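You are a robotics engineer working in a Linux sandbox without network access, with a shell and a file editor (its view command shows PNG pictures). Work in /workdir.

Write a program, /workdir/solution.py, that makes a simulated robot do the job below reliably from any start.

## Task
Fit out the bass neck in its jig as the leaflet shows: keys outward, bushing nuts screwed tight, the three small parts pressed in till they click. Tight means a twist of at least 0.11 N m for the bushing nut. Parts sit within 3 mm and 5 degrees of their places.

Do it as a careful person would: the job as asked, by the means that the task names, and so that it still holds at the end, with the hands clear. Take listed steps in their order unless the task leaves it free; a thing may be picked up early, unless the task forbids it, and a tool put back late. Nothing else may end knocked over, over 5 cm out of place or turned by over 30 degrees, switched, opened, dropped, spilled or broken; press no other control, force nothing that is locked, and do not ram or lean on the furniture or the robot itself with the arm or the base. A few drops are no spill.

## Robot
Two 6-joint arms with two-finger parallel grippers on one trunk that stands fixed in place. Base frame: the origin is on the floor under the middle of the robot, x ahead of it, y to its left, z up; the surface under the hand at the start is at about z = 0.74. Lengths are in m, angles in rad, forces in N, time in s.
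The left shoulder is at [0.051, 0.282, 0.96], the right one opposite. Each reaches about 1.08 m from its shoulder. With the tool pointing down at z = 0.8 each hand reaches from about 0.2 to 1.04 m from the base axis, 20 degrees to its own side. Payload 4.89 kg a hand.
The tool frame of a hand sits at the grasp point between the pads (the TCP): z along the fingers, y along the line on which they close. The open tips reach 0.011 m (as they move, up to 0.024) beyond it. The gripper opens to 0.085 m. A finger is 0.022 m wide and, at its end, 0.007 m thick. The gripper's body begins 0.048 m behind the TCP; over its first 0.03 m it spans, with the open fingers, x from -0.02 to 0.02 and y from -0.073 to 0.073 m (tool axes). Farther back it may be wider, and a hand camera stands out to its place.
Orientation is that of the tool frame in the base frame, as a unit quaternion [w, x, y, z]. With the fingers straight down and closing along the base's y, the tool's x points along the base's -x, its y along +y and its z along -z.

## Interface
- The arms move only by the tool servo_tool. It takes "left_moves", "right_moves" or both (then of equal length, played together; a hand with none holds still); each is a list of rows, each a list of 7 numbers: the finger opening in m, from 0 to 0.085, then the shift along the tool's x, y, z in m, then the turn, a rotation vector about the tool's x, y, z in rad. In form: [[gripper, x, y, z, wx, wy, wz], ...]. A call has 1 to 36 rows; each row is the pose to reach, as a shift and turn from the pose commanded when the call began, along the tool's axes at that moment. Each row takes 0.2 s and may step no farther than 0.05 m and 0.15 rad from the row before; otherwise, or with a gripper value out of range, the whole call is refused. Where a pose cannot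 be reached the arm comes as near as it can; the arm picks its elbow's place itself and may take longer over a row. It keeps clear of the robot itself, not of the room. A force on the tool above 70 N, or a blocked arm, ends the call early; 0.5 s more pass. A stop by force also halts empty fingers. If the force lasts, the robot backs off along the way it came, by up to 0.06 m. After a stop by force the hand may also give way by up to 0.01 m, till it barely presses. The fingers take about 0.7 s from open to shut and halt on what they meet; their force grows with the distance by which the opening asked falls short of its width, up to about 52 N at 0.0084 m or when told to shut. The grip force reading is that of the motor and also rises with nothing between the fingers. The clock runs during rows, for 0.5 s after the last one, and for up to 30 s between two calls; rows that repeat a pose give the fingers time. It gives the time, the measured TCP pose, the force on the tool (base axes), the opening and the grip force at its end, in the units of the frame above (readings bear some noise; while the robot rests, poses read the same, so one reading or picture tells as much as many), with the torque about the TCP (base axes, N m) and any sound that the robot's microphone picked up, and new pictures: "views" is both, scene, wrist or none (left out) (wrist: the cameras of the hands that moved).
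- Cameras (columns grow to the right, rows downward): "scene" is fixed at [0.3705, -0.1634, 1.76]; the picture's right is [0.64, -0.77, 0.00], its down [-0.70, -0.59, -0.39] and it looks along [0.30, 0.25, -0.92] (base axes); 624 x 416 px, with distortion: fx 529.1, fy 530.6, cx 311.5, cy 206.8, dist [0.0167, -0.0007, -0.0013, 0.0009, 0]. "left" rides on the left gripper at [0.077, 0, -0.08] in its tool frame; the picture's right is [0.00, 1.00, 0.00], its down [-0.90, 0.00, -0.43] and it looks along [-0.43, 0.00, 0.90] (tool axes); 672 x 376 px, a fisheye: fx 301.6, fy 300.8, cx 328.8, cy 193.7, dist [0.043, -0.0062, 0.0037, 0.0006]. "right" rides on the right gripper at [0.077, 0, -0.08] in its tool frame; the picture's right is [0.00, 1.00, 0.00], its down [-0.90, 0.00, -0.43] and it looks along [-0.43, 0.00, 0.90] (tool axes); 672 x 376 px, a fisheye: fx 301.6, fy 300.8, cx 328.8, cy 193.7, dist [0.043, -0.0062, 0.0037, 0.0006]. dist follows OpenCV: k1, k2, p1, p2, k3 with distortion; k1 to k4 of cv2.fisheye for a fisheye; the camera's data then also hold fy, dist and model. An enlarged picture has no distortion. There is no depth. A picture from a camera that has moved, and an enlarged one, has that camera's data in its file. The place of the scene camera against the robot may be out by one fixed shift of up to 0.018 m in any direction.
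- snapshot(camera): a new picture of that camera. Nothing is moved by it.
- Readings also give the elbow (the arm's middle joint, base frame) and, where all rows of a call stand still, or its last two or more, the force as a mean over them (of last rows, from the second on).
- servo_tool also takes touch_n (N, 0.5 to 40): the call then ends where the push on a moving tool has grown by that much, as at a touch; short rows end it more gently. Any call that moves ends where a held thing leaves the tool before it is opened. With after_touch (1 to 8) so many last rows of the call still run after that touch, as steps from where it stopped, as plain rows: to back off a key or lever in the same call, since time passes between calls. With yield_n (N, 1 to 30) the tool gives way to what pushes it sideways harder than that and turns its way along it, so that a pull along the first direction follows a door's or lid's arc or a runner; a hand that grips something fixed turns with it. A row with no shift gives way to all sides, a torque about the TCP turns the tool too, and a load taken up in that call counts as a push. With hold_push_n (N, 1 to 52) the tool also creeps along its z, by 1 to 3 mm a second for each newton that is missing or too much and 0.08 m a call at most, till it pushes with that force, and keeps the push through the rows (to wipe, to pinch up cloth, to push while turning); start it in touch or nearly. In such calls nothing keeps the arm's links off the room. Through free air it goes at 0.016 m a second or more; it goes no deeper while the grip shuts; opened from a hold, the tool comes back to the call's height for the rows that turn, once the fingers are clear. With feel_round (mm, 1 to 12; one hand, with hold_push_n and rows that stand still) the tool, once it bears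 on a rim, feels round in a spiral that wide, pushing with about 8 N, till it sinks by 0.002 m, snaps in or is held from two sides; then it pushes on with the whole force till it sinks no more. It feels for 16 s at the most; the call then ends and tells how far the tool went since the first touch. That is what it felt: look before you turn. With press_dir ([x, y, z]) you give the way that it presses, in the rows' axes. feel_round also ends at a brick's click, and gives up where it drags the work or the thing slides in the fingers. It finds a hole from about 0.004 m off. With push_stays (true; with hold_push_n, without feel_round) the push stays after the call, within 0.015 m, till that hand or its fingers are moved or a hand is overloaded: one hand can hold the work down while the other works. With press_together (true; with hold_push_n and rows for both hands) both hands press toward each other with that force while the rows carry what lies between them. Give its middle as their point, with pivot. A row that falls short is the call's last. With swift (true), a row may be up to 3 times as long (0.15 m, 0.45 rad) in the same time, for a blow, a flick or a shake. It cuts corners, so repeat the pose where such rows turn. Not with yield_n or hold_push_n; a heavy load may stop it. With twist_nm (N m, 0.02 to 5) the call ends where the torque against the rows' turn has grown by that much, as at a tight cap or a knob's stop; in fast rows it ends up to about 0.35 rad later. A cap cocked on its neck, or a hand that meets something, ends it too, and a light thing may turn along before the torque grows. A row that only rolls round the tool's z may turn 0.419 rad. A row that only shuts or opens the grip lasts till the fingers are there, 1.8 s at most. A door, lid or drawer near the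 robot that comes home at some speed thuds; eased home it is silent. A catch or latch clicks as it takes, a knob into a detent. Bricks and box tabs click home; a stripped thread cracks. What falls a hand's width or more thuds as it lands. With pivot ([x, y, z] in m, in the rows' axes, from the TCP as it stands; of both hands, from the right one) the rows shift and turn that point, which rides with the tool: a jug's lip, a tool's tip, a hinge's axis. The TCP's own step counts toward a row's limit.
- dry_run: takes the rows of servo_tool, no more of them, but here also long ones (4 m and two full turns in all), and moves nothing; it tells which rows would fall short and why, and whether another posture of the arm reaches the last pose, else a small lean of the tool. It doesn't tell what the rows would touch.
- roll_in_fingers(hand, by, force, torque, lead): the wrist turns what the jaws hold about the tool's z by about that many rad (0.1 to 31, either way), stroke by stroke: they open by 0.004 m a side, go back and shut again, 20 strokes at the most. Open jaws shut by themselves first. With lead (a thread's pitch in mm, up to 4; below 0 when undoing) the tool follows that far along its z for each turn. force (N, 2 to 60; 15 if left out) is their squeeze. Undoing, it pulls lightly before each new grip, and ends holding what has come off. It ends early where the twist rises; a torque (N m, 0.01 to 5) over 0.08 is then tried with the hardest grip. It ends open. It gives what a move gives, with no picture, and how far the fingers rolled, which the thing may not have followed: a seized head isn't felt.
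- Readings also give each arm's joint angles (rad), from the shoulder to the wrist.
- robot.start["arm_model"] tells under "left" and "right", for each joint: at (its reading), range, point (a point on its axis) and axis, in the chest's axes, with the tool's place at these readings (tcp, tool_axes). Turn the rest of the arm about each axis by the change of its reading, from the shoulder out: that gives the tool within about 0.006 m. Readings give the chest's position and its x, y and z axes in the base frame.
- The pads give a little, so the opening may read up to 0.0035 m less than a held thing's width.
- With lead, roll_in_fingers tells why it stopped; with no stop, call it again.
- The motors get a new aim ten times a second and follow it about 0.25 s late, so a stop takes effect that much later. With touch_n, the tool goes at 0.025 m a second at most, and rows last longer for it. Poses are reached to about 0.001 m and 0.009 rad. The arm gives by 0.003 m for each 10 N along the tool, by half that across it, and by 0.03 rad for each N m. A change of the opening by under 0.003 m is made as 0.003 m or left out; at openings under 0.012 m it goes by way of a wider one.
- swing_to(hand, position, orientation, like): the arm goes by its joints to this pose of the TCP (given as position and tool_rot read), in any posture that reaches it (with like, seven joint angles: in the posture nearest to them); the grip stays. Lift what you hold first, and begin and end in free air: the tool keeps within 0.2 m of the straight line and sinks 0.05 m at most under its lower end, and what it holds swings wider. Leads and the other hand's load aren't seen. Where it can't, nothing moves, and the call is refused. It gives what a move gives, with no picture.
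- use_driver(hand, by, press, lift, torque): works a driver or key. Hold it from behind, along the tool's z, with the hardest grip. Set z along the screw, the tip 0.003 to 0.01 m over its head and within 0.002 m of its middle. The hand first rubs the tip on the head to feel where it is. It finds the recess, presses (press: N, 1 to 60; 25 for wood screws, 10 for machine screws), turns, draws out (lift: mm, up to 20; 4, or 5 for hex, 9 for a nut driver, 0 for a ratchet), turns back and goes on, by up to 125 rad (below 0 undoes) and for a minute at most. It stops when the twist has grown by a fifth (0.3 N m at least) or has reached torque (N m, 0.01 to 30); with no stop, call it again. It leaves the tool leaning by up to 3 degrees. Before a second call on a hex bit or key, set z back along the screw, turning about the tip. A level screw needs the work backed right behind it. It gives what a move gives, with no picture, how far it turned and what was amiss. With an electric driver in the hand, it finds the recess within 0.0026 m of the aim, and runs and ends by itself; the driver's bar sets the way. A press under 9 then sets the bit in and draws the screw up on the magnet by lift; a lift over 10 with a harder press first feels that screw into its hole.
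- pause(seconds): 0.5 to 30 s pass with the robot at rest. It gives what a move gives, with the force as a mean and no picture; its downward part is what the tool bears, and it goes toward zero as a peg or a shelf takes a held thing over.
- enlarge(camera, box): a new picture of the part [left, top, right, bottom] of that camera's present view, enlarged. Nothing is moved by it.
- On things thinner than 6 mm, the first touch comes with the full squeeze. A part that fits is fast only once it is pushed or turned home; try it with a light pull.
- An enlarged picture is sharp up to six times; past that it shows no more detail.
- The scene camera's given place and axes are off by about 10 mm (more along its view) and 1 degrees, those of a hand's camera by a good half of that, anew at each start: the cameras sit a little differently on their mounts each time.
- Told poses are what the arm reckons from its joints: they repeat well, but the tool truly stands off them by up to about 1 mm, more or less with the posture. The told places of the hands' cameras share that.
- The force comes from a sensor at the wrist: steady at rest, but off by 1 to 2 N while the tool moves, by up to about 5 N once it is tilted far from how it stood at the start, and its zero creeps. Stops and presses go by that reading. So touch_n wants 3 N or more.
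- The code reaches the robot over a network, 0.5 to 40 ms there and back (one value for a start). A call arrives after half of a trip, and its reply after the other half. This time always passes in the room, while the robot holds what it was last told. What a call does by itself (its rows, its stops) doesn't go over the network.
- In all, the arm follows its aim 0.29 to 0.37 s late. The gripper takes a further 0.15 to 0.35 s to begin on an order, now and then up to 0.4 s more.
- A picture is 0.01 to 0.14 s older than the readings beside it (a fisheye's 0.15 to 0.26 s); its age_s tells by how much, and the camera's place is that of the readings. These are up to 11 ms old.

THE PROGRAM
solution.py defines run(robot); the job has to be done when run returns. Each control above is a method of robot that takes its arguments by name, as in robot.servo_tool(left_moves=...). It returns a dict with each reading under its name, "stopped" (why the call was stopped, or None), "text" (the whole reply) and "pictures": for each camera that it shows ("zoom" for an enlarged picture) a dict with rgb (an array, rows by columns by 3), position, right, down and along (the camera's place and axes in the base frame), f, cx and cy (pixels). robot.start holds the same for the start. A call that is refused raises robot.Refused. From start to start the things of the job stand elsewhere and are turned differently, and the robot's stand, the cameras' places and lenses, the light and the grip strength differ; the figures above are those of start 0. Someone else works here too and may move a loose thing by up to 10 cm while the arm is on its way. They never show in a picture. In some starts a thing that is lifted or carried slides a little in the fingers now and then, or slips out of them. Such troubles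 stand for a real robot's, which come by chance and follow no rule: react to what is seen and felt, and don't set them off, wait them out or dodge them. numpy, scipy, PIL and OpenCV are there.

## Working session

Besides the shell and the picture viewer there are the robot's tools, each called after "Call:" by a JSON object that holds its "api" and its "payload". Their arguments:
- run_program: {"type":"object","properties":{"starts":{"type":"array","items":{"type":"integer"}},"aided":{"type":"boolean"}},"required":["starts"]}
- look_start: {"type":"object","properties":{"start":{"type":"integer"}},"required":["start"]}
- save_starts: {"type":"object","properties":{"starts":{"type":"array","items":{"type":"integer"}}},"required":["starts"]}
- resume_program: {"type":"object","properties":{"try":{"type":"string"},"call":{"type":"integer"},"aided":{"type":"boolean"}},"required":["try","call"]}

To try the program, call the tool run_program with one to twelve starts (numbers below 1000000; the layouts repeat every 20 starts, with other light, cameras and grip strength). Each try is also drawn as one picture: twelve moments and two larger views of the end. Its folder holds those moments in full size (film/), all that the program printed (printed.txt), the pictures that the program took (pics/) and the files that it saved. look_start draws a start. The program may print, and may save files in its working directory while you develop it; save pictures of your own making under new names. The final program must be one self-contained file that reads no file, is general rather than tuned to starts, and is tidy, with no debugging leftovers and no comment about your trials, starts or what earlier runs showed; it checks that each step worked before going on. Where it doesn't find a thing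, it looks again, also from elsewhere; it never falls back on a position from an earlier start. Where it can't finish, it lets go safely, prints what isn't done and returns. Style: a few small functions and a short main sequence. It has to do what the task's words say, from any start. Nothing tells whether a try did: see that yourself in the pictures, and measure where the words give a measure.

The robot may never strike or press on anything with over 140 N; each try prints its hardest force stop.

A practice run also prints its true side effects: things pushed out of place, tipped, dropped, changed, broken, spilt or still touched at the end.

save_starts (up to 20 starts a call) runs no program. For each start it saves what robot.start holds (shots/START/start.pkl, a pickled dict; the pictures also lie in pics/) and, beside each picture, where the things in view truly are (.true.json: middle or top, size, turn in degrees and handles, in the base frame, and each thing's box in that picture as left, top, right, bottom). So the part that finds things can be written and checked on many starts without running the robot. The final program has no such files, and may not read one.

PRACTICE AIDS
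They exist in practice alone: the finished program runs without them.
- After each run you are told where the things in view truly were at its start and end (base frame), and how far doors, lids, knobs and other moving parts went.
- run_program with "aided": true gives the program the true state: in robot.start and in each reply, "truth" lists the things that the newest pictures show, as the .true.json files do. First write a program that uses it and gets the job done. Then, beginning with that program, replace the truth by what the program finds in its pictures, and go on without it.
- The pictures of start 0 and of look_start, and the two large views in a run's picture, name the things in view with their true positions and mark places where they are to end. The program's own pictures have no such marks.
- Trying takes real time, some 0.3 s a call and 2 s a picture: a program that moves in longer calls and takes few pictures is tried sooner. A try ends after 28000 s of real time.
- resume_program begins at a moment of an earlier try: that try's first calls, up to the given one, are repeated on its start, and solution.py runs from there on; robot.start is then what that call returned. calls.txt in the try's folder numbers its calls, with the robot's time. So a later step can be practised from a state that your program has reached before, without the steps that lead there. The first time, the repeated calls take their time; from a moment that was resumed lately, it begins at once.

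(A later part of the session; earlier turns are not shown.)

```bash
cd /workdir && cat src/d_hand.py src/e_jig.py src/f_bench.py
```

```text
# ---------------------------------------------------------------- hands

OPEN = 0.085
CRUISE = TABLE + 0.14


def aim(target, distance, yaw, lean):
    """The tool pose whose camera sees the target clear of the fingers, along yaw, leaning from the vertical."""
    sight = rot(yaw * Z) @ rot(-lean * Y) @ -Z
    R = tool_pose((0, 0, 0), yaw, lean - 0.22)[:3, :3]
    return pose(target - distance * sight - R @ CAMERA[:3, 3], R)


class Hand:
    """One arm with its gripper and camera. Its poses are in the frame that both hands share."""

    def __init__(self, robot, side):
        self.robot, self.side, self.reply = robot, side, robot.start
        model, turning = robot.start["arm_model"][side], [0, 1, 3, 4, 5, 6]
        chest = pose(robot.start["chest position"], np.array(robot.start["chest axes"]).T)
        self.joints = apply(chest, np.array(model["point"])[turning])
        self.axes = np.array(model["axis"])[turning] @ chest[:3, :3].T
        self.rest_angles = np.array(model["at"])[turning]
        self.rest = chest @ pose(model["tcp"], np.array(model["tool_axes"]).T)
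        self.sign = np.sign(self.joints[0, 1])
        self.world, self.mount = np.eye(4), np.zeros(6)
        self.terms = 0.1 * np.eye(6, 7)
        self.learn_offset(robot.start["pictures"][side])
        self.opening, self.commanded, self.load, self.heard = OPEN, self.told, None, ""

    def read(self, name):
        return np.array(self.reply[f"{self.side}_{name}"])

    @property
    def reading(self):
        return pose(self.read("position"), Rotation.from_quat(self.read("tool_rot")[[1, 2, 3, 0]]).as_matrix())

    def learn_offset(self, picture):
        """Of the camera's told offset from the reading, one part turns with the tool. Notes the other part."""
        T = self.reading
        self.terms = np.r_[self.terms, np.c_[np.eye(3), T[:3, :3], picture["position"] - apply(T, CAMERA[:3, 3])]]
        self.offset = np.linalg.lstsq(self.terms[:, :6], self.terms[:, 6], rcond=None)[0][:3]

    @property
    def told(self):
        return pose(self.offset) @ self.reading

    @property
    def T(self):
        return self.world @ self.told

    @property
    def width(self):
        return float(self.read("grip_width"))

    @property
    def holds(self):
        return self.width > self.opening + 2.5 * MM

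    def outward(self, T):
        """The level way from the shoulder to the wrist, with the tool at T."""
        return (T[:3, 3] - 0.26 * T[:3, 2] - self.joints[0]) * [1, 1, 0]

    def heading(self, T):
        """The direction in which the arm stands out to reach T."""
        out = self.outward(T)
        return bearing(out) + self.sign * np.arcsin(min(1, 0.133 / norm(out)))

    def coordinates(self, T):
        """Position, lean and yaw of T, the yaw counted as the last joint would turn."""
        lean = swing(-Z, T[:3, 2])
        yaw, heading = yaw_of(rot(-lean) @ T[:3, :3] @ DOWN), self.heading(T)
        return np.r_[T[:3, 3], lean, heading + wrap(yaw - heading)]

    def chain(self, angles):
        T, points, axes = np.eye(4), [], []
        for point, axis, R in zip(self.joints, self.axes, rot(self.axes * (angles - self.rest_angles)[:, None])):
            points.append(apply(T, point))
            axes.append(T[:3, :3] @ axis)
            T = T @ pose(point - R @ point, R)
        return T @ self.rest, np.array(points), np.array(axes)

    def reaches(self, T):
        """Tells whether the arm is at ease at T, with its wrist well away from the other arm."""
        heading = self.heading(T)
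        q = np.array([-self.sign * heading, 0.4, 1.6, 2.0, 1.57, self.sign * (self.coordinates(T)[6] - heading)])
        for _ in range(20):
            F, points, axes = self.chain(q)
            error = np.r_[T[:3, 3] - F[:3, 3], rotvec(T @ inv(F))]
            if abs(error).max() < 1e-3:
                apart = norm(points[3:, :2] - points[0, :2] * [1, -1], axis=1).min() > 0.38
                return apart and q[1] > -0.5 and 0.35 < q[2] < 2.78 and 0.4 < q[4] < 2.74 and abs(q[5]) < 2.9
            J = np.c_[np.cross(axes, F[:3, 3] - points), axes].T
            step = J.T @ np.linalg.solve(J @ J.T + 1e-4 * np.eye(6), error)
            q += step / max(1, 2 * abs(step).max())
        return False

    def play(self, path, **options):
        """Runs through the told poses of path; tells whether nothing stopped the hand."""
        while path:
            steps, last = [], self.commanded
            while path and len(steps) < 20:
                shares, change = max(np.divide(gap(last, path[0]), (0.047, 0.145))), inv(last) @ path[0]
                if shares > 1:
                    last = last @ pose(change[:3, 3] / np.ceil(shares), rot(rotvec(change) / np.ceil(shares)))
                else:
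                    last, path = path[0], path[1:]
                steps.append(inv(self.commanded) @ last)
            rows = [[float(v) for v in (self.opening, *T[:3, 3], *rotvec(T))] for T in steps]
            self.reply = self.robot.servo_tool(**{f"{self.side}_moves": rows}, views="none", **options)
            self.heard += str(self.reply.get("heard", ""))
            if self.reply.get("heard") or self.reply["stopped"] and "as much as was asked" not in str(self.reply["stopped"]): log("  [", str(self.reply["stopped"])[:150], "| heard", self.reply.get("heard", ""), "]")  #D
            self.commanded = self.commanded @ steps[-1]
            distance, angle = gap(self.commanded, self.told)
            if self.reply["stopped"] or distance > 3 * MM or angle > 0.03:
                self.commanded = self.told
            if self.load and "left the tool" in str(self.reply["stopped"]):
                raise Trouble(f"the {self.load.thing.kind.name} has slipped out")
            if self.reply["stopped"]:
                return False
        return True

    def path(self, *goals, step=0.035):
        """Told poses that ease from one goal to the next, with the wrist kept off the shoulder."""
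        poses, ends = [], [self.commanded, *(inv(self.world) @ goal for goal in goals)]
        for A, B in zip(ends, ends[1:]):
            a, b = self.coordinates(A), self.coordinates(B)
            turn = norm((b - a)[3:6]) + abs(b - a)[6]
            count = int(np.ceil(1.5 * max(norm((b - a)[:3]) / step, turn / 0.14, 0.1)))
            t = np.arange(1, count + 1)[:, None] / count
            least = min(0.3, norm(self.outward(A)), norm(self.outward(B)))
            for c in a + (b - a) * t * t * (3 - 2 * t):
                T = pose(c[:3], rot(c[3:6]) @ rot(c[6] * Z) @ DOWN)
                poses.append(pose(self.outward(T) * max(0, least / norm(self.outward(T)) - 1)) @ T)
        return poses

    def move(self, *goals, step=0.035, rest=0, **options):
        path = self.path(*goals, step=step)
        return self.play(path + path[-1:] * rest, **options)

    def travel(self, goal, rest=2):
        """Goes to the goal above everything that lies on the bench."""
        here = self.world @ self.commanded
        if gap(here, goal)[0] < 0.03 and gap(here, goal)[1] < 0.2:
            return self.move(goal, rest=rest)
        way = [raised(T, max(0, CRUISE - T[2, 3])) for T in (here, goal)]
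        return self.move(*way, goal, rest=rest)

    def skim(self, goal, lift_at):
        """Goes to the goal over one flat hump, no higher than lift_at asks for each pose on the straight way."""
        line = [self.commanded, *self.path(goal)]
        heights = maximum_filter([T[2, 3] + max(0, lift_at(self.world @ T)) for T in line], 3)
        heights = np.minimum(np.maximum.accumulate(heights), np.maximum.accumulate(heights[::-1])[::-1])
        order = np.arange(len(line))
        heights = (heights - 0.015 * abs(order - order[:, None])).max(1)
        way = [raised(T, height - T[2, 3]) for T, height in zip(line, heights)]
        return self.move(self.world @ way[0]) and self.play(way[1:]) and self.move(goal, rest=2)

    def settle(self, goal, within=0.3 * MM):
        """Goes to the goal; the joints stick and slip, so it takes a few nudges to stand right over it."""
        self.move(goal, step=0.01, rest=2)
        for _ in range(8):
            miss = (goal[:3, 3] - self.T[:3, 3]) * [1, 1, 0]
            if norm(miss) < within:
                break
            self.play([pose(0.6 * miss) @ self.commanded] * 2)

    def rise(self, by, step=0.01, up=Z, **options):
        """Moves up or down from where the hand is aimed; tells whether nothing stopped it."""
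        count = int(np.ceil(abs(by) / step + 1e-9))
        return self.play([pose(up * by * (k + 1) / count) @ self.commanded for k in range(count)], **options)

    def touch_down(self, height, step=1.5 * MM, force=4, up=Z):
        """Goes down to a height; tells whether the hand met something on the way."""
        return not self.rise(height - self.T[2, 3], step, up, touch_n=force)

    def push(self, force):
        self.play([self.commanded] * 6, hold_push_n=force)
        self.commanded = self.told

    def roll(self, by, **options):
        """Turns what the fingers hold; tells whether it has come tight."""
        self.reply = self.robot.roll_in_fingers(hand=self.side, by=by, **options)
        self.opening, self.commanded = self.width, self.told
        log("rolled", self.reply.get("fingers rolled"), self.reply["stopped"], self.reply.get("heard", ""))  #D
        return "rose to the torque" in str(self.reply["stopped"])

    def grip(self, opening):
        self.opening = float(np.clip(opening, 0, OPEN))
        self.play([self.commanded] * 4)

    def look(self, target, span):
        """An enlarged picture that takes in about span metres round the target."""
        lens = self.robot.start["pictures"][self.side]
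        sight = apply(inv(self.T @ pose(self.mount[:3]) @ CAMERA), target)
        off = np.arctan2(norm(sight[:2]), sight[2])
        bent = off * (1 + lens["dist"] @ off ** np.array([2, 4, 6, 8]))
        middle = [lens["cx"], lens["cy"]] + lens["f"] * bent * sight[:2] / (norm(sight[:2]) + 1e-9)
        size = np.array(lens["rgb"].shape[1::-1])
        half = np.clip(lens["f"] * np.arctan(span / 2 / norm(sight)), size[0] / 12, size[0] / 3) * np.array([1, 0.5])
        middle = np.clip(middle, half, size - half)
        box = [int(v) for v in (*(middle - half), *(middle + half))]
        picture = self.robot.enlarge(camera=self.side, box=box)["pictures"]["zoom"]
        self.learn_offset(picture)
        return View(picture, self)


# ---------------------------------------------------------------- the bench from above

CELL = 3 * MM
UPTURNED = pose(25 * MM * Z, rot(np.pi * X))


def plan(views, middle, half, others=()):
    """A level grid round a point, the edges that the views show on it, as complex numbers
    whose angle is twice that of the edge's normal, and their strength in any direction."""
    x, y = (np.arange(-round(reach / CELL) * 2, round(reach / CELL) * 2 + 1) * CELL / 2 for reach in half)
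    grid = middle + np.stack([*np.meshgrid(x, y), np.zeros((len(y), len(x)))], -1)
    total = strength = count = 0
    for view in views:
        seen = view.shows(grid)
        seen[seen] = view.free(grid[seen], others)
        seen = cv2.erode(seen.astype(np.float32), np.ones((5, 5)))
        image = view.sample(cv2.GaussianBlur(view.image, (0, 0), 0.5 * view.pixels_per_mm(middle)), grid)
        edges = np.sum((cv2.Sobel(image, -1, 1, 0, scale=0.25) + 1j * cv2.Sobel(image, -1, 0, 1, scale=0.25)) ** 2, 2)
        edges *= seen / (abs(edges) + 0.5)
        total, strength, count = total + edges, strength + abs(edges), count + seen
    return grid[::2, ::2], total / np.maximum(count, 1), strength / np.maximum(count, 1)


def spot(views, shape, middle, half, others, side=np.eye(4)):
    """Poses on the table at which the outline of a big thing, lying on one side, matches the views; the best first."""
    grid, edges, _ = plan(views, middle, half, others)
    edges = gaussian_filter(edges, 2)[::2, ::2]
    size = [fft.next_fast_len(n + round(shape.radius / CELL)) for n in edges.shape]
    spectrum, found = fft.fft2(edges, size), []
    points, spans = shape.edges(100 * side[2, :3])
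    for yaw in np.radians(np.arange(0, 360, 2)):
        T = pose(R=rot(yaw * Z)) @ side @ pose(-shape.middle * [1, 1, 0])
        along, stamp = spans @ T[:2, :3].T @ [1, 1j], np.zeros(size, np.complex64)
        cells = np.round(apply(T, points) / CELL).astype(int)
        np.add.at(stamp, (cells[:, 1] % size[0], cells[:, 0] % size[1]), -along ** 2 / (abs(along) + 1e-9))
        score = fft.ifft2(spectrum * fft.fft2(stamp).conj()).real[:len(edges), :edges.shape[1]]
        found.append((score.max(), pose([*grid.reshape(-1, 3)[score.argmax(), :2], TABLE]) @ T))
    return [T for _, T in ranked(found)]


def find_big(views, shape, middle, half, slack=LYING, others=()):
    """The evidence for a big thing within half of the middle, and its pose."""
    fits = [refine(views, shape, T, slack, (6, 4, 3, 2, 1.5, 1))
            for T in spot(views, shape, middle, half, others)[:6]]
    return ranked((evidence(views, shape, T, reach=1), T) for T in fits)[0]


def find_aslant(views, shape, middle, half, others):
    """The same for a long thing that may lie across others, and on its face."""
    fits = [(0, None)]
    for height, side in product((0.015, 0.04), (np.eye(4), UPTURNED)):
        T = raised(spot(views, shape, middle + height * Z, half, others, side)[0], height + 0.01)
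        near = sorted(views, key=lambda view: -view.shows(apply(T, shape.cloud)).sum())[:8]
        for U in (T, turned(T, apply(T, shape.middle), np.pi * Z)):
            U = climb(near, shape, U, (8 * MM, 0.08, 0.03, 0.017), (2, 2, 1, 1, 0.5, 0.5))[1]
            U = refine(near, shape, U, ASLANT, (3, 3, 2, 2, 1.5, 1))
            fits = ranked([*fits, (evidence(near, shape, U, reach=1), U)])
            log("  aslant", height, f"{evidence(near, shape, U, reach=1):.2f}", pp(U))  #D
            if fits[0][0] > 0.65:
                return fits[0]
    return fits[0]


def calibrate(views, shape, guess):
    """The error of a camera's mount, and the pose of a level, fixed thing as that arm reckons it.
    Only views by a leaning hand can tell the height of the thing from that of the camera."""
    def misfits(x, found, slack):
        for view in views:
            view.place(np.eye(4), x[:6])
        T = guess @ pose(x[6:9], rot(x[9:]))
        return np.concatenate([view.misfit(T, *match[:3]) * match[3] for view, match in found] + [x / slack])

    x, poses = np.zeros(12), [scan([view], shape, [guess], square(0.024, 2 * MM))[0][1] for view in views]
    guess = levelled(guess)
    for reaches in ((6, 4, 3, 2, 1.5, 1), (3, 2, 1.5, 1), (1.5, 1)):
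        fits = [(view, refine([view], shape, T, AFLOAT, reaches)) for view, T in zip(views, poses)]
        found = [(view, view.matches(shape, T, 2)) for view, T in fits if evidence([view], shape, T, reach=1) > 0.7]
        if len(found) < 4:
            raise Trouble("the jig's plate is not seen well enough to measure by")
        height = 2 * MM if any(view.tool[2, 2] > -0.9 for view, _ in found) else 0.01 * MM
        terms = found, np.array([0.02] * 6 + [0.1, 0.1, height, 0.002, 0.002, 1])
        x = least_squares(misfits, x, x_scale=0.01, args=terms).x
        x = least_squares(misfits, x, x_scale=0.01, args=terms, loss="cauchy", f_scale=0.5).x
        misfits(x, *terms)
        poses = [guess @ pose(x[6:9], rot(x[9:]))] * len(views)
    return x[:6], poses[0]


# ---------------------------------------------------------------- the things on the bench

ROUND = range(0, 360, 30)
ROOM, HEADROOM = 4.5 * MM, 20 * MM


@dataclass(eq=False)
class Kind:
    """A sort of thing, in millimetres and degrees.

    proof: the merit in close pictures at which it counts as seen
    lies: its ways to rest, each a tilt, the side that is down, and the range of yaws that look different
    hold: for fitting, its width between the pads and the height of the fingertips
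    places, yaws: the places along its x axis that suit that hold, the best first, and the yaws of the tool
    turns: the yaws at which it may be seated
    pivot: for standing it up, the place along its z axis, how far the fingertips pass that place,
        and how far the hand leans
    entry: a shift along its base that sets it on the rim, how far over its seat it then stands,
        and how far it sinks at least when it goes in
    """
    name: str
    shape: Shape
    count: int = 1
    proof: float = 0.9
    lies: tuple = ()
    hold: tuple = ()
    places: tuple = (0,)
    yaws: tuple = (0, 180)
    turns: tuple = (0,)
    pivot: tuple = ()
    entry: tuple = ()

    @property
    def is_round(self):
        return len(self.yaws) > 2

    def grips(self):
        """The poses of the tool, in the thing's frame, in which it is held for fitting, with their merits."""
        width, tips = np.multiply(self.hold, MM)
        for place, yaw in product(self.places, self.yaws):
            grip = tool_pose([place * MM, 0, tips + tip_reach(width)], np.radians(yaw))
            yield -0.02 * abs(place - self.places[0]), grip

    def rests(self, tilt, down, span):
        """The poses in which it rests in one way on the level z = 0, with its axis over the origin."""
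        R = rot(np.radians(tilt) * Y) @ rot(-np.radians(down) * Z)
        T = pose([*-R[:2, 2] * min(self.shape.middle[2], 12 * MM), -(self.shape.points @ R[2]).min()], R)
        step = min(0.3, 4.5 * MM / norm(apply(T, self.shape.points)[:, :2], axis=1).max())
        return [pose(R=rot(yaw * Z)) @ T for yaw in np.arange(0, np.radians(span), step)]


JIG = Kind("jig", jig_shape())
BOARD = Kind("parts board", board_shape())
NECK = Kind("bass neck", neck_shape(), hold=(46.3, 5), places=(195, 175, 215, 235, 155, 255))
HEAD = Kind("machine head", head_shape(), 4, 0.62, ((0, 0, 360), (102, 0, 360), (102, 180, 360), (100, -90, 360)),
            hold=(9.5, 26), yaws=ROUND, pivot=(33, 5, 17), entry=(-3.5, 6, 3))
NUT = Kind("bushing nut", nut_shape(), 4, 0.72,
           ((0, 0, 60), (180, 0, 60), (109, 0, 360), (99, 30, 360), (60, 0, 360), (60, 30, 360)),
           hold=(16, 7.5), yaws=range(30, 360, 60), turns=ROUND, pivot=(5, 3, 25), entry=(-3.5, 29.3, 20))
STRING_NUT = Kind("string nut", string_nut_shape(), 1, 0.9,
                  ((90, 0, 360), (0, 0, 180), (180, 0, 180), (90, 25, 360), (90, -25, 360)),
                  hold=(6, 7), yaws=(90, 270), turns=(0, 180), pivot=(5.5, 0, 10), entry=(3.5, 6.4, 5))
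COVER = Kind("truss rod cover", cover_shape(), 1, 0.9, ((0, 0, 360), (180, 0, 360), (90, 97, 360), (90, -97, 360)),
             hold=(22, 4.5), places=(4,), pivot=(1, 1.5, 40), entry=(-3.5, 5, 1.2))
RETAINER = Kind("string retainer", retainer_shape(), 1, 0.85, ((0, 0, 1), (180, 0, 1), (90, 0, 360), (64, 0, 360)),
                hold=(15.9, 10), yaws=ROUND, turns=ROUND, pivot=(15, 3, 29), entry=(-3.5, 8, 2))
PARTS = HEAD, NUT, STRING_NUT, COVER, RETAINER


@dataclass(eq=False)
class Thing:
    """A thing at its pose. Once it is in its seat, it tells the step, the hand and the grip that put it there."""
    kind: Kind
    T: np.ndarray
    step: object = None
    hand: Hand = None
    grip: np.ndarray = None
    done: bool = False

    @property
    def middle(self):
        return apply(self.T, self.kind.shape.middle)

    @property
    def core(self):
        return apply(self.T, self.kind.shape.middle * Z)

    @property
    def points(self):
        return apply(self.T, self.kind.shape.points)

    @property
    def cloud(self):
        return apply(self.T, self.kind.shape.cloud)

    @property
    def on_table(self):
        return self.T[2, 3] < TABLE + 4 * MM and tilt_of(self.T) < 0.04

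    def distance(self, points):
        return self.kind.shape.distance(apply(inv(self.T), points))


class Bench:
    """Both hands, and what is known to lie before them."""

    def __init__(self, robot):
        self.hands = [Hand(robot, "left"), Hand(robot, "right")]
        self.things, self.ground = [], np.array([[0.0, 0.2], [0.0, -0.2]])
        self.lost_at, self.sought_at, self.failed_at, self.vain_searches = None, [], [], 0

    def add(self, thing):
        """Notes a thing. The ground between the things and from them to the robot is taken to be clear."""
        self.things.append(thing)
        points = np.r_[self.ground, thing.points[:, :2], thing.points[:, :2] * [0, 1]]
        self.ground = points[ConvexHull(points).vertices]

    def drop(self, thing):
        self.things.remove(thing)
        self.lost_at = thing.middle

    def give_up(self, thing):
        """Forgets a thing that the fingers come for."""
        self.drop(thing)
        self.sought_at.append(thing.core)

    def all(self, kind):
        return [thing for thing in self.things if thing.kind is kind]

    def one(self, kind):
        return self.all(kind)[0]

    def loose(self, kinds):
        return [thing for thing in self.things if thing.kind in kinds and not thing.step]

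    def used_for(self, step):
        return next((thing for thing in self.things if thing.step is step), None)

    def solids(self, near, *but, within=0.12):
        """The shapes and poses of the things near a point."""
        return [(t.kind.shape, t.T) for t in self.things
                if t not in but and norm(t.middle - near) < t.kind.shape.radius + within]

    def levels(self, near):
        """The heights of the tops on which a part at this place may rest."""
        heights, tops = TABLE + np.arange(0, 0.06, 0.5 * MM), set()
        for place in near[:2] + np.r_[ring(0.012, corners=8), [[0, 0]]]:
            column = np.c_[np.tile(place, (len(heights), 1)), heights - 0.25 * MM]
            inside = np.any([t.distance(column) < 0 for t in self.things if t.kind not in PARTS], axis=0)
            tops.add(heights[inside].max(initial=TABLE))
        return sorted(tops)

    def clearance(self, T, opening):
        """The least gap between a hand at T and the things, up to 2 cm."""
        hand = hand_shape(round(opening / MM), whole=True)
        points = apply(T, hand.cloud)
        gaps = [0.02, 4 * (points[:, 2].min() - TABLE)]
        for shape, place in self.solids(T[:3, 3], within=0.2):
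            local = apply(inv(place), points)
            local = local[np.all((local > shape.points.min(0) - 0.02) & (local < shape.points.max(0) + 0.02), 1)]
            if len(local):
                gaps += [shape.distance(local, 4).min(), hand.distance(apply(inv(T) @ place, shape.points), 4).min()]
        return min(gaps)

    def beyond(self, points):
        """How far each point lies outside the known ground."""
        fence = ConvexHull(self.ground).equations
        return (points[:, :2] @ fence[:, :2].T + fence[:, 2]).max(1)

    def exposure(self, T, opening=OPEN):
        """How far a hand at T stands out over unknown ground. Tall things stand only behind the jig, leaning back."""
        points = apply(T, hand_shape(round(opening / MM), whole=True).points)
        out, height = self.beyond(points), points[:, 2] - TABLE
        behind = points[:, 0] - self.one(JIG).points[:, 0].max()
        return (np.where(height > 0.1, np.minimum(out, behind), out) - 0.3 * height).max()

    def headroom(self, hand):
        """A function that tells how far the hand at a pose has to rise for its sagging load to clear the things."""
        def cells(points):
            return tuple(np.round(points[:, :2] / 0.01).astype(int).T)

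        def lift_at(T):
            points = apply(T, carried)
            unknown = TABLE + 0.06 * (incomplete | (self.beyond(points) > 0.04))
            return (np.maximum(relief[cells(points)], unknown) + sag - points[:, 2]).max() + HEADROOM

        body = hand_shape(round(hand.width / MM), whole=True).cloud
        load = apply(hand.load.held, hand.load.thing.kind.shape.cloud)
        carried, sag = np.r_[body, load], np.r_[np.zeros(len(body)), 0.11 * norm(load, axis=1)]
        incomplete = sum(kind.count - len(self.all(kind)) for kind in (NECK, *PARTS)) > 1
        cloud = np.concatenate([thing.cloud for thing in self.things])
        relief = np.zeros((300, 300))
        np.maximum.at(relief, cells(cloud), cloud[:, 2])
        relief = maximum_filter(relief, 5, mode="wrap")
        return lift_at

    def ease(self, hand, T, opening):
        """How well a pose suits a hand, as a number up to 0; minus infinity where it will not do."""
        room = self.clearance(T, opening)
        if room < 0.8 * MM or not hand.reaches(T):
            return -np.inf
        twist, across = hand.coordinates(T)[6] - hand.heading(T), -hand.sign * T[1, 3]
        failures = sum(np.all(np.less(gap(T, U), (0.01, 0.2))) for U in self.failed_at)
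        return (200 * min(room - ROOM, 0) - 2500 * max(0, self.exposure(T, opening) - 0.005) ** 2
                - 0.03 * twist ** 2 - 0.5 * max(0, across) - 2 * failures)

    def nearest_first(self, point):
        return self.hands[::1 if point[1] > -0.05 else -1]

    def park(self, hand):
        home = tool_pose([0.42, 0.6 * hand.sign, 1.05])
        if gap(hand.T, home)[0] > 0.02:
            hand.travel(home, rest=0)

    def go(self, hand, goal):
        """Takes a hand to a pose, with the other one out of its way. A load is carried low."""
        self.park(self.hands[hand is self.hands[0]])
        free = hand.skim(goal, self.headroom(hand)) if hand.load else hand.travel(goal)
        if free and gap(hand.T, goal)[0] > 3 * MM:
            free = hand.move(goal, rest=2)
        if not free or gap(hand.T, goal)[0] > 4 * MM:
            log("short", pp(goal), mm(hand.T[:3, 3] - goal[:3, 3]), hand.read("joint angles"), hand.reply["text"][:200])  #D
            raise Trouble(f"the {hand.side} hand has not got to where it should")


def attempt(bench, do, *args):
    """Does something; tells whether it went without trouble."""
    try:
        do(bench, *args)
        return True
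    except Exception as trouble:
        print(f"Trouble: {trouble}")
        if not isinstance(trouble, Trouble): log("CRASH", __import__("traceback").format_exc())  #D
        return False
```

```bash
cd /workdir && cat src/g_survey.py
```

```text
# ---------------------------------------------------------------- finding

LIKELY, SURE, DOUBT = 0.85, 1.0, 0.2
PATIENCE = 9


def find_jig(bench, hand):
    """Finds the jig, and measures by it the camera's mount and the arm's offset."""
    for place in ((0.62, 0.1), (0.55, -0.15), (0.55, 0.3)):
        target = np.r_[place, TABLE]
        bench.go(hand, aim(target, 0.42, 0, 0.2))
        sure, guess = find_big([hand.look(target, 0.55)], JIG.shape, target + 0.024 * Z, (0.25, 0.3), AFLOAT)
        if sure > 0.7:
            break
    else:
        raise Trouble("the jig is not found")
    plate = apply(guess, 0.024 * Z)
    yaw = hand.heading(tool_pose(plate))
    stands = [tool_pose(plate + 0.2 * Z, yaw + a) for a in (2.35, 0.8, -0.8, -2.35)]
    stands += [tool_pose(plate + 0.06 * Z, yaw + a) for a in (-2.35, -0.8, 0.8, 2.35)]
    stands += [tool_pose(plate + 0.13 * Z + side * Y, yaw) for side in (-0.09, 0.09)]
    stands += [aim(plate, 0.24, yaw + a, 0.8) for a in (-0.7, 0.7)]
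    views = [hand.look(plate, 0.25) for T in stands if hand.reaches(T) and hand.move(T, rest=2)]
    hand.mount, T = calibrate(views, JIG.shape, guess)
    if not bench.things:
        bench.add(Thing(JIG, levelled(T)))
    hand.world = pose(bench.one(JIG).T[:3, 3] - T[:3, 3])


def look_at(bench, target, span, distance, yaws):
    """A picture of a place, from the steepest stand that is safe, or no picture."""
    for (farther, lean), hand, yaw in product(((1, 0.3), (1.2, 0.55), (1.5, 0.8)), bench.nearest_first(target), yaws):
        T = aim(target, distance * farther, yaw, lean)
        if bench.exposure(T, hand.opening) < 0 and hand.reaches(T) and attempt(bench, Bench.go, hand, T):
            return [hand.look(target, span)]
    return []


def look_round(bench, target, span, yaws=(0.9, 0.5, 1.4)):
    """Pictures of a place from its left and from its right."""
    return sum((look_at(bench, target, span, 0.2, side * np.array(yaws)) for side in (1, -1)), [])


def survey(bench, middle, half, yaw):
    """Pictures that cover the bench within half of the middle."""
    views = []
    along, across = (np.linspace(0.1 - reach, reach - 0.1, int(np.ceil(reach / 0.07)) - 1) for reach in half)
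    for k, y in enumerate(across):
        for x in along[::(-1) ** k]:
            views += look_at(bench, middle + [x, y, 0], 0.33, 0.3, [yaw])
    return views


def spots(bench, views, middle, half):
    """Places where the views show a small cluster of edges that no known big thing explains, the likeliest first,
    and for each how much of it is left without the long straight lines of the furniture."""
    grid, _, busy = plan(views, middle, half)
    busy = busy[::2, ::2]
    unknown = np.ones(busy.shape, np.uint8)
    for thing in bench.things:
        if thing.kind not in PARTS:
            points = apply(thing.T, thing.kind.shape.samples[:, :3])
            for u, v in np.round((points - grid[0, 0])[:, :2] / CELL).astype(int):
                cv2.circle(unknown, (int(u), int(v)), 1, 0, -1)
    lines = np.maximum(*(grey_opening(maximum_filter(busy, 3), size) for size in ((1, 35), (35, 1))))
    lump, apart = (gaussian_filter(edges * unknown, 2.8) - gaussian_filter(edges * unknown, 9)
                   for edges in (busy, (busy - lines).clip(0)))
    peaks = (lump == maximum_filter(lump, 7)) & (lump > 0.08)
    order = np.argsort(-(lump + apart)[peaks])[:80]
    return zip(grid[peaks][order], apart[peaks][order])


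def room_round(points, others):
    """The least gap between the points and the others."""
    return min((shape.distance(apply(inv(T), points)).min() for shape, T in others), default=1)


def clear_of(others, shape, found, count):
    """The first few of the scored poses in which the shape lies inside none of the others."""
    return list(islice((fit for fit in found if room_round(apply(fit[1], shape.points), others) > -4 * MM), count))


def judge(views, kind, T, others):
    """The merit of a part at T, and that part. It is high where the views bear the part out better than right
    beside it, lower where it would float or be sunk, and nil where it is known already or cannot lie."""
    shape, thing = kind.shape, Thing(kind, T)
    known = any(other is shape and norm(Thing(kind, place).core - thing.core) < 7 * MM for other, place in others)
    nearest = room_round(thing.cloud, others)
    stable = any(abs(np.degrees(tilt_of(T)) - lie[0]) < 8 for lie in kind.lies)
    if known or nearest < (-7 if tilt_of(T) < 0.1 else -3) * MM or nearest > 3 * MM and not stable:
        return 0, thing
    along = np.cross(np.cross(Z, T[:3, 1]), Z)
    sides = [side / norm(side) for side in (along, -along, np.cross(along, Z), np.cross(Z, along))]
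    offsets = [side * (np.ptp(thing.points @ side) + 2 * MM) for side in sides]
    beside = max(evidence(views, shape, pose(offset) @ T, others) for offset in offsets)
    unrest = np.interp(abs(min(nearest, thing.points[:, 2].min() - TABLE)), [1.2 * MM, 3.5 * MM], [0, 0.35])
    score = scan(views, shape, [T], np.zeros((1, 3)), others)[0][0] + evidence(views, shape, T, others)
    shown, whole = (sum(len(view.outline(shape, T, hiding)[0]) for view in views) for hiding in (others, ()))
    return (score - 0.5 * beside - unrest) * min(1, 1.7 * shown / (whole + 1)), thing


def clutter(views, thing, others):
    """How many edges there are round a thing; it is high among the drawings of a leaflet."""
    shape, foot = thing.kind.shape, np.r_[thing.middle[:2], thing.points[:, 2].min()]
    return plan(views, foot, [shape.radius + 0.02] * 2, [*others, (shape, thing.T)])[2].mean()


def resting_fits(views, kind, found, others):
    """The judged parts that the best of the scored poses lead to, either way round."""
    for score, T in clear_of(others, kind.shape, found, 2):
        for U in (T, turned(T, apply(T, kind.shape.middle), np.pi * Z)) if score > 0.15 else ():
            yield judge(views, kind, refine(views, kind.shape, U, RESTING, (2, 1.4, 1, 0.7, 0.4), others), others)


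def leaning_fits(views, kind, T, others):
    """The same for a part that lies about as at T, but tipped up by something under it."""
    shape, floor, ticks = kind.shape, apply(T, kind.shape.points)[:, 2].min(), np.arange(-0.6, 0.61, 0.15)
    poses = [turned(T, apply(T, shape.middle), turn) for turn in product(ticks, ticks, (-0.1, 0, 0.1))]
    poses = [raised(U, floor - apply(U, shape.points)[:, 2].min()) for U in poses]
    for _, U in clear_of(others, shape, scan(views[:2], shape, poses, square(8 * MM, 1 * MM)), 1):
        turn = min(0.15, 2.5 * MM / shape.radius)
        U = climb(views[:2], shape, U, (2 * MM, turn, turn, turn), (2, 1, 1, 0.5))[1]
        merit, thing = judge(views, kind, refine(views, shape, U, ASLANT, (1, 0.7, 0.4), others), others)
        yield merit - 0.12, thing


def identify(bench, views, kinds, near, closely=False, last=None):
    """The merit of the part that best explains what the views show near a point, and that part. Closely,
    all its ways to rest are tried, and leaning ones too. Last is the part as it was last seen."""
    others, levels = bench.solids(near, within=0.07), bench.levels(near)
    views = [view for view in views if view.free(near + level(ring(0.015, corners=4), 0)).all()]
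    views = sorted(views, key=lambda view: norm(view.project(near) - view.centre))[:4]
    fits, rough = [(0, None)], {kind: [] for kind in kinds}
    if views and last:
        fits = ranked([*fits, *resting_fits(views, last.kind, [(1, last.T)], others)])
    for rank, kind in product(range(6), kinds):
        if views and rank < len(kind.lies) and (fits[0][0] < SURE or closely and kind is fits[0][1].kind):
            poses = [pose([*near[:2], height]) @ T for height in levels for T in kind.rests(*kind.lies[rank])]
            found = scan(views[:2], kind.shape, poses, square(0.019, 1.5 * MM))
            fits = ranked([*fits, *resting_fits(views, kind, found, others)])
            rough[kind] = ranked(rough[kind] + found[:2])
    for rank, kind in product(range(3), kinds):
        if views and closely and fits[0][0] < SURE - 0.12:
            fits = ranked([*fits, *leaning_fits(views, kind, rough[kind][rank][1], others)])
    merit, thing = fits[0]
    return merit and merit - 1.5 * max(0, clutter(views, thing, others) - 0.22), thing


def examine(bench, kinds, near, last=None):
    """Looks closely at a place, and from more sides if in doubt. Gives by how much the likeliest part
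    passes its proof, and that part, which is noted if it passes. It counts for it that it is where it was,
    and against it that the fingers have come for it in vain."""
    views = look_round(bench, near, 0.12)
    merit, thing = identify(bench, views, kinds, near, True, last)
    log("examine", f"{merit:.2f}", thing and (thing.kind.name, pp(thing.T)), [v.n for v in views])  #D
    if thing and -1.5 * DOUBT < merit - thing.kind.proof < DOUBT:
        views += look_round(bench, thing.core, 0.12, (2.3, 1.9, 0.2))
        merit, thing = identify(bench, views, kinds, thing.core, True, thing)
        log("  more", f"{merit:.2f}", thing and (thing.kind.name, pp(thing.T)), [v.n for v in views])  #D
    if not thing:
        return -1, None
    stays = bool(last) and norm(last.core - thing.core) < 6 * MM
    in_vain = min(2, sum(norm(place - thing.core) < 15 * MM for place in bench.sought_at))
    margin = merit - thing.kind.proof + DOUBT * (1.25 * stays - 0.5 * in_vain - (len(views) < 2))
    if tilt_of(thing.T) < 0.07:
        thing.T = turned(thing.T, thing.middle, swing(thing.T[:3, 2], Z))
    if margin > 0:
        bench.add(thing)
    return margin, thing


def missing(bench, kinds):
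    return [kind for kind in kinds if len(bench.all(kind)) < kind.count]


def find_neck_and_board(bench, views, kinds, middle, half):
    for kind in missing(bench, kinds):
        terms, others = (views, kind.shape, middle + 0.005 * Z, half), bench.solids(middle, within=1)
        sure, T = find_big(*terms, others=others)
        log("big", kind.name, f"{sure:.2f}", pp(T))  #D
        if kind is NECK and sure < 0.7:
            sure, T = ranked([(sure, T), find_aslant(*terms, others)])[0]
        if sure > 0.55:
            bench.add(Thing(kind, T))


def find_parts(bench, views, kinds, middle, half):
    """Examines the spots that look much like a missing part, and then those that most look like anything.
    Gives what has nearly passed."""
    def worth_a_look(near):
        parts = [thing for thing in bench.things if thing.kind in PARTS]
        return missing(bench, kinds) and all(t.distance([[*near[:2], t.middle[2]]]) > 6 * MM for t in parts)

    def look_closer(near, guess):
        examined.append(examine(bench, sorted(missing(bench, kinds), key=lambda kind: kind is not guess), near))

    doubts, examined = [], []
    for near, apart in spots(bench, views, middle, half):
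        merit, guess = identify(bench, views, missing(bench, kinds), near) if worth_a_look(near) else (0, None)
        if merit > 0.55: log("spot", f"{merit:.2f} {apart:.2f}", guess.kind.name, pp(guess.T))  #D
        if merit > LIKELY:
            look_closer(guess.core, guess.kind)
        elif merit > 0:
            doubts.append((merit + 2 * min(apart, 0.25), near, guess.kind))
    for _, near, guess in ranked(doubts)[:3 + len(views) // 3]:
        if worth_a_look(near):
            look_closer(near, guess)
    return [thing for margin, thing in ranked(examined) if -DOUBT < margin <= 0]


def comb(bench, kinds, middle, half, yaw):
    """Notes the missing things that lie within half of the middle; gives the doubtful ones."""
    views = survey(bench, middle, half, yaw)
    log("survey", len(views), [v.n for v in views[:1]])  #D
    if not views:
        return []
    find_neck_and_board(bench, views, [kind for kind in kinds if kind not in PARTS], middle, half + 0.06)
    return find_parts(bench, views, [kind for kind in kinds if kind in PARTS], middle, half + 0.03)


def search(bench, kinds):
    """Looks for what is missing: round the place of the last loss, then all over the bench, from ever new sides.
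    If that is in vain, the likeliest thing near that place gets the benefit of the doubt."""
    middle, doubtful = bench.one(JIG).T[:3, 3] + [-0.03, -0.14, 0.01], []
    if missing(bench, kinds) and bench.lost_at is not None and NECK not in missing(bench, kinds):
        doubtful = comb(bench, kinds, np.r_[bench.lost_at[:2], middle[2]], np.array([0.15, 0.15]), 0)
    for _ in range(3):
        if missing(bench, kinds) and bench.vain_searches < PATIENCE:
            comb(bench, kinds, middle, np.array([0.3, 0.5]), 0.7 * np.sin(2.1 * bench.vain_searches))
            bench.vain_searches += bool(missing(bench, kinds))
        if doubtful and doubtful[0].kind in missing(bench, kinds):
            log("adopt", doubtful[0].kind.name, pp(doubtful[0].T))  #D
            bench.add(doubtful[0])
        doubtful = []


def take_stock(bench):
    for hand in bench.hands[::-1]:
        find_jig(bench, hand)
    search(bench, (NECK, BOARD, *PARTS))
```

```bash
cd /workdir && cat src/h_handle.py
```

```text
# ---------------------------------------------------------------- handling

CAMERA_UP, CAMERA_DOWN = np.radians([-62, 43])
UPRIGHT, INVERTED = np.radians([15, 160])


@dataclass
class Load:
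    """A held thing, its width and its pose in the tool's frame."""
    thing: Thing
    width: float
    held: np.ndarray


def top(options):
    return max((option[0] for option in options), default=-np.inf)


def best(options, trouble):
    """The rest of the option with the greatest merit."""
    options = ranked(option for option in options if option[0] > -np.inf)
    if not options:
        raise Trouble(trouble)
    log("merit", f"{options[0][0]:.2f} of", len(options))  #D
    return options[0][1:]


def look_between(hand, kind, T):
    """A picture of the part of a thing that lies at the fingertips of a tool at T."""
    return hand.look(apply(T, 0.02 * Z), min(0.2, 3 * kind.shape.radius + 0.04))


def pick(bench, hand, thing, grip, width, room=ROOM, low=False):
    """Takes a thing with the tool at the pose grip in its frame; low is a light grip close over what it lies on."""
    kind, others = thing.kind, bench.solids(thing.middle, thing)
    hand.opening = width + 2 * room
    bench.failed_at.append(thing.T @ grip)
    bench.give_up(thing)
    across = (thing.T @ grip)[:3, 1]
    up = (Z - across[2] * across) / (1 - across[2] ** 2)
    bench.go(hand, pose(0.045 * up) @ thing.T @ grip)
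    view = look_between(hand, kind, thing.T @ grip)
    found = refine([view], kind.shape, thing.T, LYING, (2, 1.2, 0.7, 0.4), others)
    log("pick", hand.side, kind.name, view.n, f"e {evidence([view], kind.shape, found, others):.2f}", mm(apply(found, kind.shape.middle) - thing.middle), f"yaw {np.degrees(yaw_of(thing.T @ grip @ pose(R=DOWN))):.0f}")  #D
    snap("pick", [view], [(kind.shape, found)])  #D
    if evidence([view], kind.shape, found, others) < 0.35:
        raise Trouble(f"the {kind.name} is not where it was")
    thing.T, T = found, found @ grip
    hand.settle(pose(0.04 * up) @ T, within=1 * MM)
    touched = hand.touch_down(T[2, 3] + 4 * MM, step=5 * MM, up=up)
    if not touched:
        hand.settle(pose(4 * MM * up) @ T, within=0.5 * MM)
        touched = hand.touch_down(T[2, 3] - 3 * MM * low, up=up)
    log("  down", touched, mm(hand.T[:3, 3] - T[:3, 3]))  #D
    if touched and hand.T[2, 3] > T[2, 3] + 2 * MM:
        raise Trouble(f"the fingers land on something at the {kind.name}")
    if touched:
        hand.rise(tip_reach(width) - tip_reach(hand.opening) + 0.4 * MM)
    hand.grip(width - 5 * MM if low else 0)
    held = inv(grip)
    held[[0, 2], 3] = (inv(hand.T) @ thing.T)[[0, 2], 3]
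    hand.load = Load(thing, max(hand.width, width), held)
    log("  grip", mm(hand.width), "of", mm(width), hand.read("grip_force"), hand.read("contact_force"), mm(hand.T[:3, 3] - T[:3, 3]))  #D
    if not (hand.holds and hand.rise(0.03) and hand.holds):
        raise Trouble(f"the {kind.name} is not in the hand")
    bench.failed_at, bench.sought_at = [], []


def carry(bench, hand, goal):
    """Brings the load to a pose. Where the neck has to be turned round, that is done in front of the jig."""
    goal = goal @ inv(hand.load.held)
    if hand.load.thing.kind is NECK and gap(hand.T, goal)[1] > 0.5:
        place = [bench.one(JIG).T[0, 3] - 0.07, goal[1, 3], max(goal[2, 3], CRUISE)]
        for T in (hand.T, goal):
            bench.go(hand, pose(place, T[:3, :3]))
    bench.go(hand, goal)
    if not hand.holds:
        raise Trouble(f"the {hand.load.thing.kind.name} has slipped out")


def release(hand, room=ROOM):
    hand.grip(hand.load.width + 2 * room)
    hand.load = None
    hand.rise(0.04)


def resting_places(bench, hand, pitch):
    """Poses of the tool, at a pitch, in which its load is down on a free part of the bench, with their merits."""
    load, jig = hand.load, bench.one(JIG).T[:3, 3]
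    places = np.array([[max(0.34, jig[0] - x), jig[1] - y, TABLE + 0.01]
                       for x in (0.14, 0.19, 0.24) for y in np.arange(-0.15, 0.46, 0.05)])
    room = np.min([thing.distance(places) for thing in bench.things], axis=0).clip(0, 0.08)
    worth = 30 * room - norm(places - hand.T[:3, 3], axis=1)
    tips = level(rect(-0.011, 0.011, 0, 0), tip_reach(load.width))
    points = np.r_[apply(load.held, load.thing.kind.shape.points), tips]
    for k, yaw in product(np.argsort(-worth)[:8], np.radians(ROUND)):
        T = tool_pose((0, 0, 0), yaw, pitch)
        middle = apply(T @ load.held, load.thing.kind.shape.middle)
        T[:3, 3] = [*(places[k] - middle)[:2], TABLE - apply(T, points)[:, 2].min()]
        laid = Thing(load.thing.kind, T @ load.held)
        handy = tilt_of(laid.T) < 0.5 or any(h.reaches(hold[1]) for h in bench.hands for hold in turning_holds(laid))
        yield worth[k] + 2 * handy + bench.ease(hand, raised(T, 2 * MM), load.width + 6 * ROOM), T


def neck_places(bench, hand):
    """The same for the neck. Where it has lain aslant, something may be hidden."""
    load, jig = hand.load, bench.one(JIG).T
    side = UPTURNED if load.held[2, 2] > 0 else np.eye(4)
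    cloud = np.concatenate([thing.cloud[::3] for thing in bench.things + [load.thing] * (not load.thing.on_table)])
    for x, y, turn, yaw in product(np.arange(0, 0.5, 0.05), np.arange(-0.24, 0.2, 0.03), (0, 180), range(-30, 31, 15)):
        bed = jig @ pose([x, y, 0], rot(np.radians(turn + yaw) * Z))
        room = norm((abs(apply(inv(bed), cloud)[:, :2]) - [0.255, 0.04]).clip(0), axis=1).min()
        ends = apply(bed, level(rect(-0.255, 0.255, -0.03, 0.03), 0))
        if room > 0 and ends[:, 0].min() > 0.32:
            T = bed @ side @ pose(-NECK.shape.middle * X) @ inv(load.held)
            outside = max(0, bench.beyond(ends).max())
            yield 60 * min(room, 0.03) - 30 * outside - 0.1 * gap(T, hand.T)[1] + bench.ease(hand, T, OPEN), T


def set_down(bench, hand, pitch=0.0):
    """Lays the load down on a free place."""
    load = hand.load
    places = neck_places(bench, hand) if load.thing.kind is NECK else resting_places(bench, hand, pitch)
    load.thing.T = best(places, "there is no free place on the bench")[0] @ load.held
    carry(bench, hand, raised(load.thing.T, 0.025))
    hand.touch_down(hand.T[2, 3] - 0.018, step=5 * MM) or hand.touch_down(hand.T[2, 3] - 0.012)
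    log("set down", pp(load.thing.T), mm(hand.T[:3, 3] - (load.thing.T @ inv(load.held))[:3, 3]), f"yaw {np.degrees(yaw_of(hand.T @ pose(R=DOWN))):.0f} pitch {np.degrees(pitch):.0f}")  #D
    snap("down", [look_between(hand, load.thing.kind, hand.T)], [(load.thing.kind.shape, hand.T @ load.held)])  #D
    load.thing.T = raised(load.thing.T, max(0, (hand.T @ load.held)[2, 3] - load.thing.T[2, 3]))
    release(hand, 3 * ROOM)
    bench.add(load.thing)


def closing(thing, T):
    """Gives the merit of a hold with the fingertips at T, the tool's pose round what lies between them, and
    the width of that. What widens toward the tips would be squeezed out."""
    x, y, z = apply(inv(T), thing.cloud).T
    across, upper, inner = (y[(abs(x) < side * MM) & (z < -end * MM)] for side, end in ((11, 0), (11, 1.5), (9.5, 1.5)))
    if len(inner) and np.ptp(inner) > max(5 * MM, np.ptp(across) - 3 * MM):
        width = np.ptp(across)
        yield 2 * (np.ptp(upper) - width) / MM, T @ pose([0, across.min() + width / 2, -tip_reach(width)]), width


def turning_holds(thing):
    """Ways to take a part that does not stand by a leaning hand, and to turn it toward upright."""
    tilt, inverted = tilt_of(thing.T), tilt_of(thing.T) > INVERTED
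    (along, depth), lean = np.multiply(thing.kind.pivot[:2], MM), np.radians(thing.kind.pivot[2])
    point = apply(thing.T, along * Z)
    height = point[2] - max(thing.points[:, 2].min(), TABLE) - depth * np.cos(lean)
    yaws = bearing(thing.T[:3, 0 if inverted else 2]) + np.radians([*thing.kind.turns, 180] if inverted else [0])
    for yaw, side, above in product(yaws, (1, -1), (0.5 * MM, 3.5 * MM)):
        aside = max(-6 * MM, 11 * MM - (height - above) / np.sin(lean))
        pitch = np.clip(side * (lean - tilt), CAMERA_UP, CAMERA_DOWN)
        left = tilt - abs(pitch - side * lean)
        tips = tool_pose(point, yaw + np.pi * (side > 0), side * lean) @ pose([-side * aside, 0, depth])
        true_to_faces = thing.kind.is_round or abs(tips[:3, 1] @ thing.T[:3, :2]).max() > 0.98
        if aside < 11 * MM and (true_to_faces and left < 0.45 or inverted):
            yield from ((4 - left - 100 * above, T, width, pitch) for _, T, width in closing(thing, tips))


def pinches(thing, ahead):
    """Ways to take a part from straight above and to leave it as it lies. Where there is little room,
    the fingers may stand off its middle, and at a yaw counted from ahead rather than square to it."""
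    tilt = tilt_of(thing.T)
    own = bearing(thing.T[:3, 2 if UPRIGHT < tilt < INVERTED else 0])
    any_way = thing.kind.is_round and not UPRIGHT < tilt < INVERTED
    yaws = np.r_[own + np.radians(range(0, 360, 90)), ahead + np.radians(range(0, 360, 15))]
    usual = thing.T[2, 3] + thing.kind.hold[1] * MM if tilt < UPRIGHT else thing.core[2] - 3 * MM
    heights = {usual, np.clip(thing.points[:, 2].max() - 4 * MM, usual, usual + 4 * MM)}
    for yaw, aside, tips in product(yaws, np.linspace(-7 * MM, 7 * MM, 5), heights):
        askew = abs(np.sin(2 * (yaw - own))) * (not any_way)
        for worth, T, width in closing(thing, tool_pose([*thing.core[:2], tips], yaw) @ pose(aside * X)):
            yield worth - askew - 30 * abs(aside) - 40 * (tips - usual), T, width, 0


def hold_options(bench, thing):
    """Ways to take a part and lay it down again: their merit, the hand, its pose, width, room and last pitch."""
    holds = [*pinches(thing, yaw_of(bench.one(JIG).T)), *(turning_holds(thing) if tilt_of(thing.T) > UPRIGHT else ())]
    options = []
    for (worth, T, width, pitch), hand, room in product(ranked(holds), bench.hands, (ROOM, 2.5 * MM)):
        if worth > top(options):
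            options.append((worth + bench.ease(hand, T, width + 2 * room), hand, T, width, room, pitch))
    return options


def shift(bench, thing):
    """Brings a part to a free place, and nearer to upright if it can."""
    options = hold_options(bench, thing)
    if top(options) == -np.inf:
        bench.give_up(thing)
    hand, T, width, room, pitch = best(options, f"the {thing.kind.name} cannot be gripped")
    pick(bench, hand, thing, inv(thing.T) @ T, width, room, low=pitch != 0)
    set_down(bench, hand, pitch)


def handovers(bench, neck):
    """Ways to pass the upturned neck on: their merit, the hands, their grips, and its poses down, on edge and up."""
    def rated(hand, grips, *poses):
        return [(worth + sum(bench.ease(hand, T @ grip, opening) for T in poses), grip) for worth, grip in grips]

    opening, place = NECK.hold[0] * MM + 2 * ROOM, [bench.one(JIG).T[0, 3] - 0.08, -0.05, TABLE + 0.2]
    from_behind = [(worth, UPTURNED @ raised(grip, -3 * MM)) for worth, grip in NECK.grips()]
    for (giver, taker), yaw, roll in product((bench.hands, bench.hands[::-1]), (35, 145, 215, 325), (1, -1)):
        poses = [pose(place, rot(np.radians(yaw) * Z) @ rot(roll * angle * X)) @ pose(-NECK.shape.middle)
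                 for angle in (np.pi, np.pi / 2, 0)]
        gives = rated(giver, from_behind, neck.T, *poses[:2])
        takes = rated(taker, NECK.grips(), *poses[1:])
        for (a, give), (b, take) in product(gives, takes):
            if abs(give[0, 3] - take[0, 3]) > 0.035:
                yield a + b, giver, taker, give, take, poses


def turn_over(bench, neck):
    """Passes a neck that lies on its face from one hand to the other, which lays it down face up."""
    giver, taker, give, take, (down, on_edge, up) = best(handovers(bench, neck), "the neck cannot be turned over")
    pick(bench, giver, neck, give, NECK.hold[0] * MM)
    carry(bench, giver, down)
    taker.opening, passed = OPEN, False
    if giver.move(on_edge @ give) and taker.move(*(on_edge @ raised(take, back) for back in (0.15, 0.05)), rest=2):
        taker.grip(0 if taker.move(on_edge @ take, step=5 * MM, touch_n=6) else OPEN)
        passed = taker.holds
    log("handover", passed, giver.side, mm(taker.width), mm(giver.width), taker.read("contact_force"), mm(taker.T[:3, 3] - (on_edge @ take)[:3, 3]))  #D
    if passed:
        taker.load, giver.load = Load(neck, giver.load.width, inv(take)), None
    free, holder = (giver, taker) if passed else (taker, giver)
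    free.grip(OPEN)
    free.move(free.T @ pose(-0.15 * Z))
    bench.park(free)
    holder.move(up @ take if passed else down @ give)
    set_down(bench, holder)


def let_go(bench):
    """Frees the hands after trouble, and lifts them. A neck that has fallen may have scattered the loose parts."""
    for hand in bench.hands:
        if hand.load:
            hand.grip(hand.opening)
        if hand.load and not hand.holds:
            for thing in bench.loose(PARTS) if hand.load.thing.kind is NECK else ():
                bench.drop(thing)
            bench.lost_at, width, hand.load = hand.T[:3, 3], hand.load.width, None
            hand.grip(width + 2 * ROOM)
        hand.rise(max(0.001, CRUISE - hand.T[2, 3]))
        if hand.load:
            set_down(bench, hand, np.arcsin(-hand.T[2, 0]))


def withdraw(bench):
    """Takes the hands away; what one of them still holds is lowered till it rests, and let go."""
    for hand in bench.hands:
        if hand.load:
            hand.touch_down(TABLE, step=5 * MM)
            release(hand)
        bench.park(hand)
```

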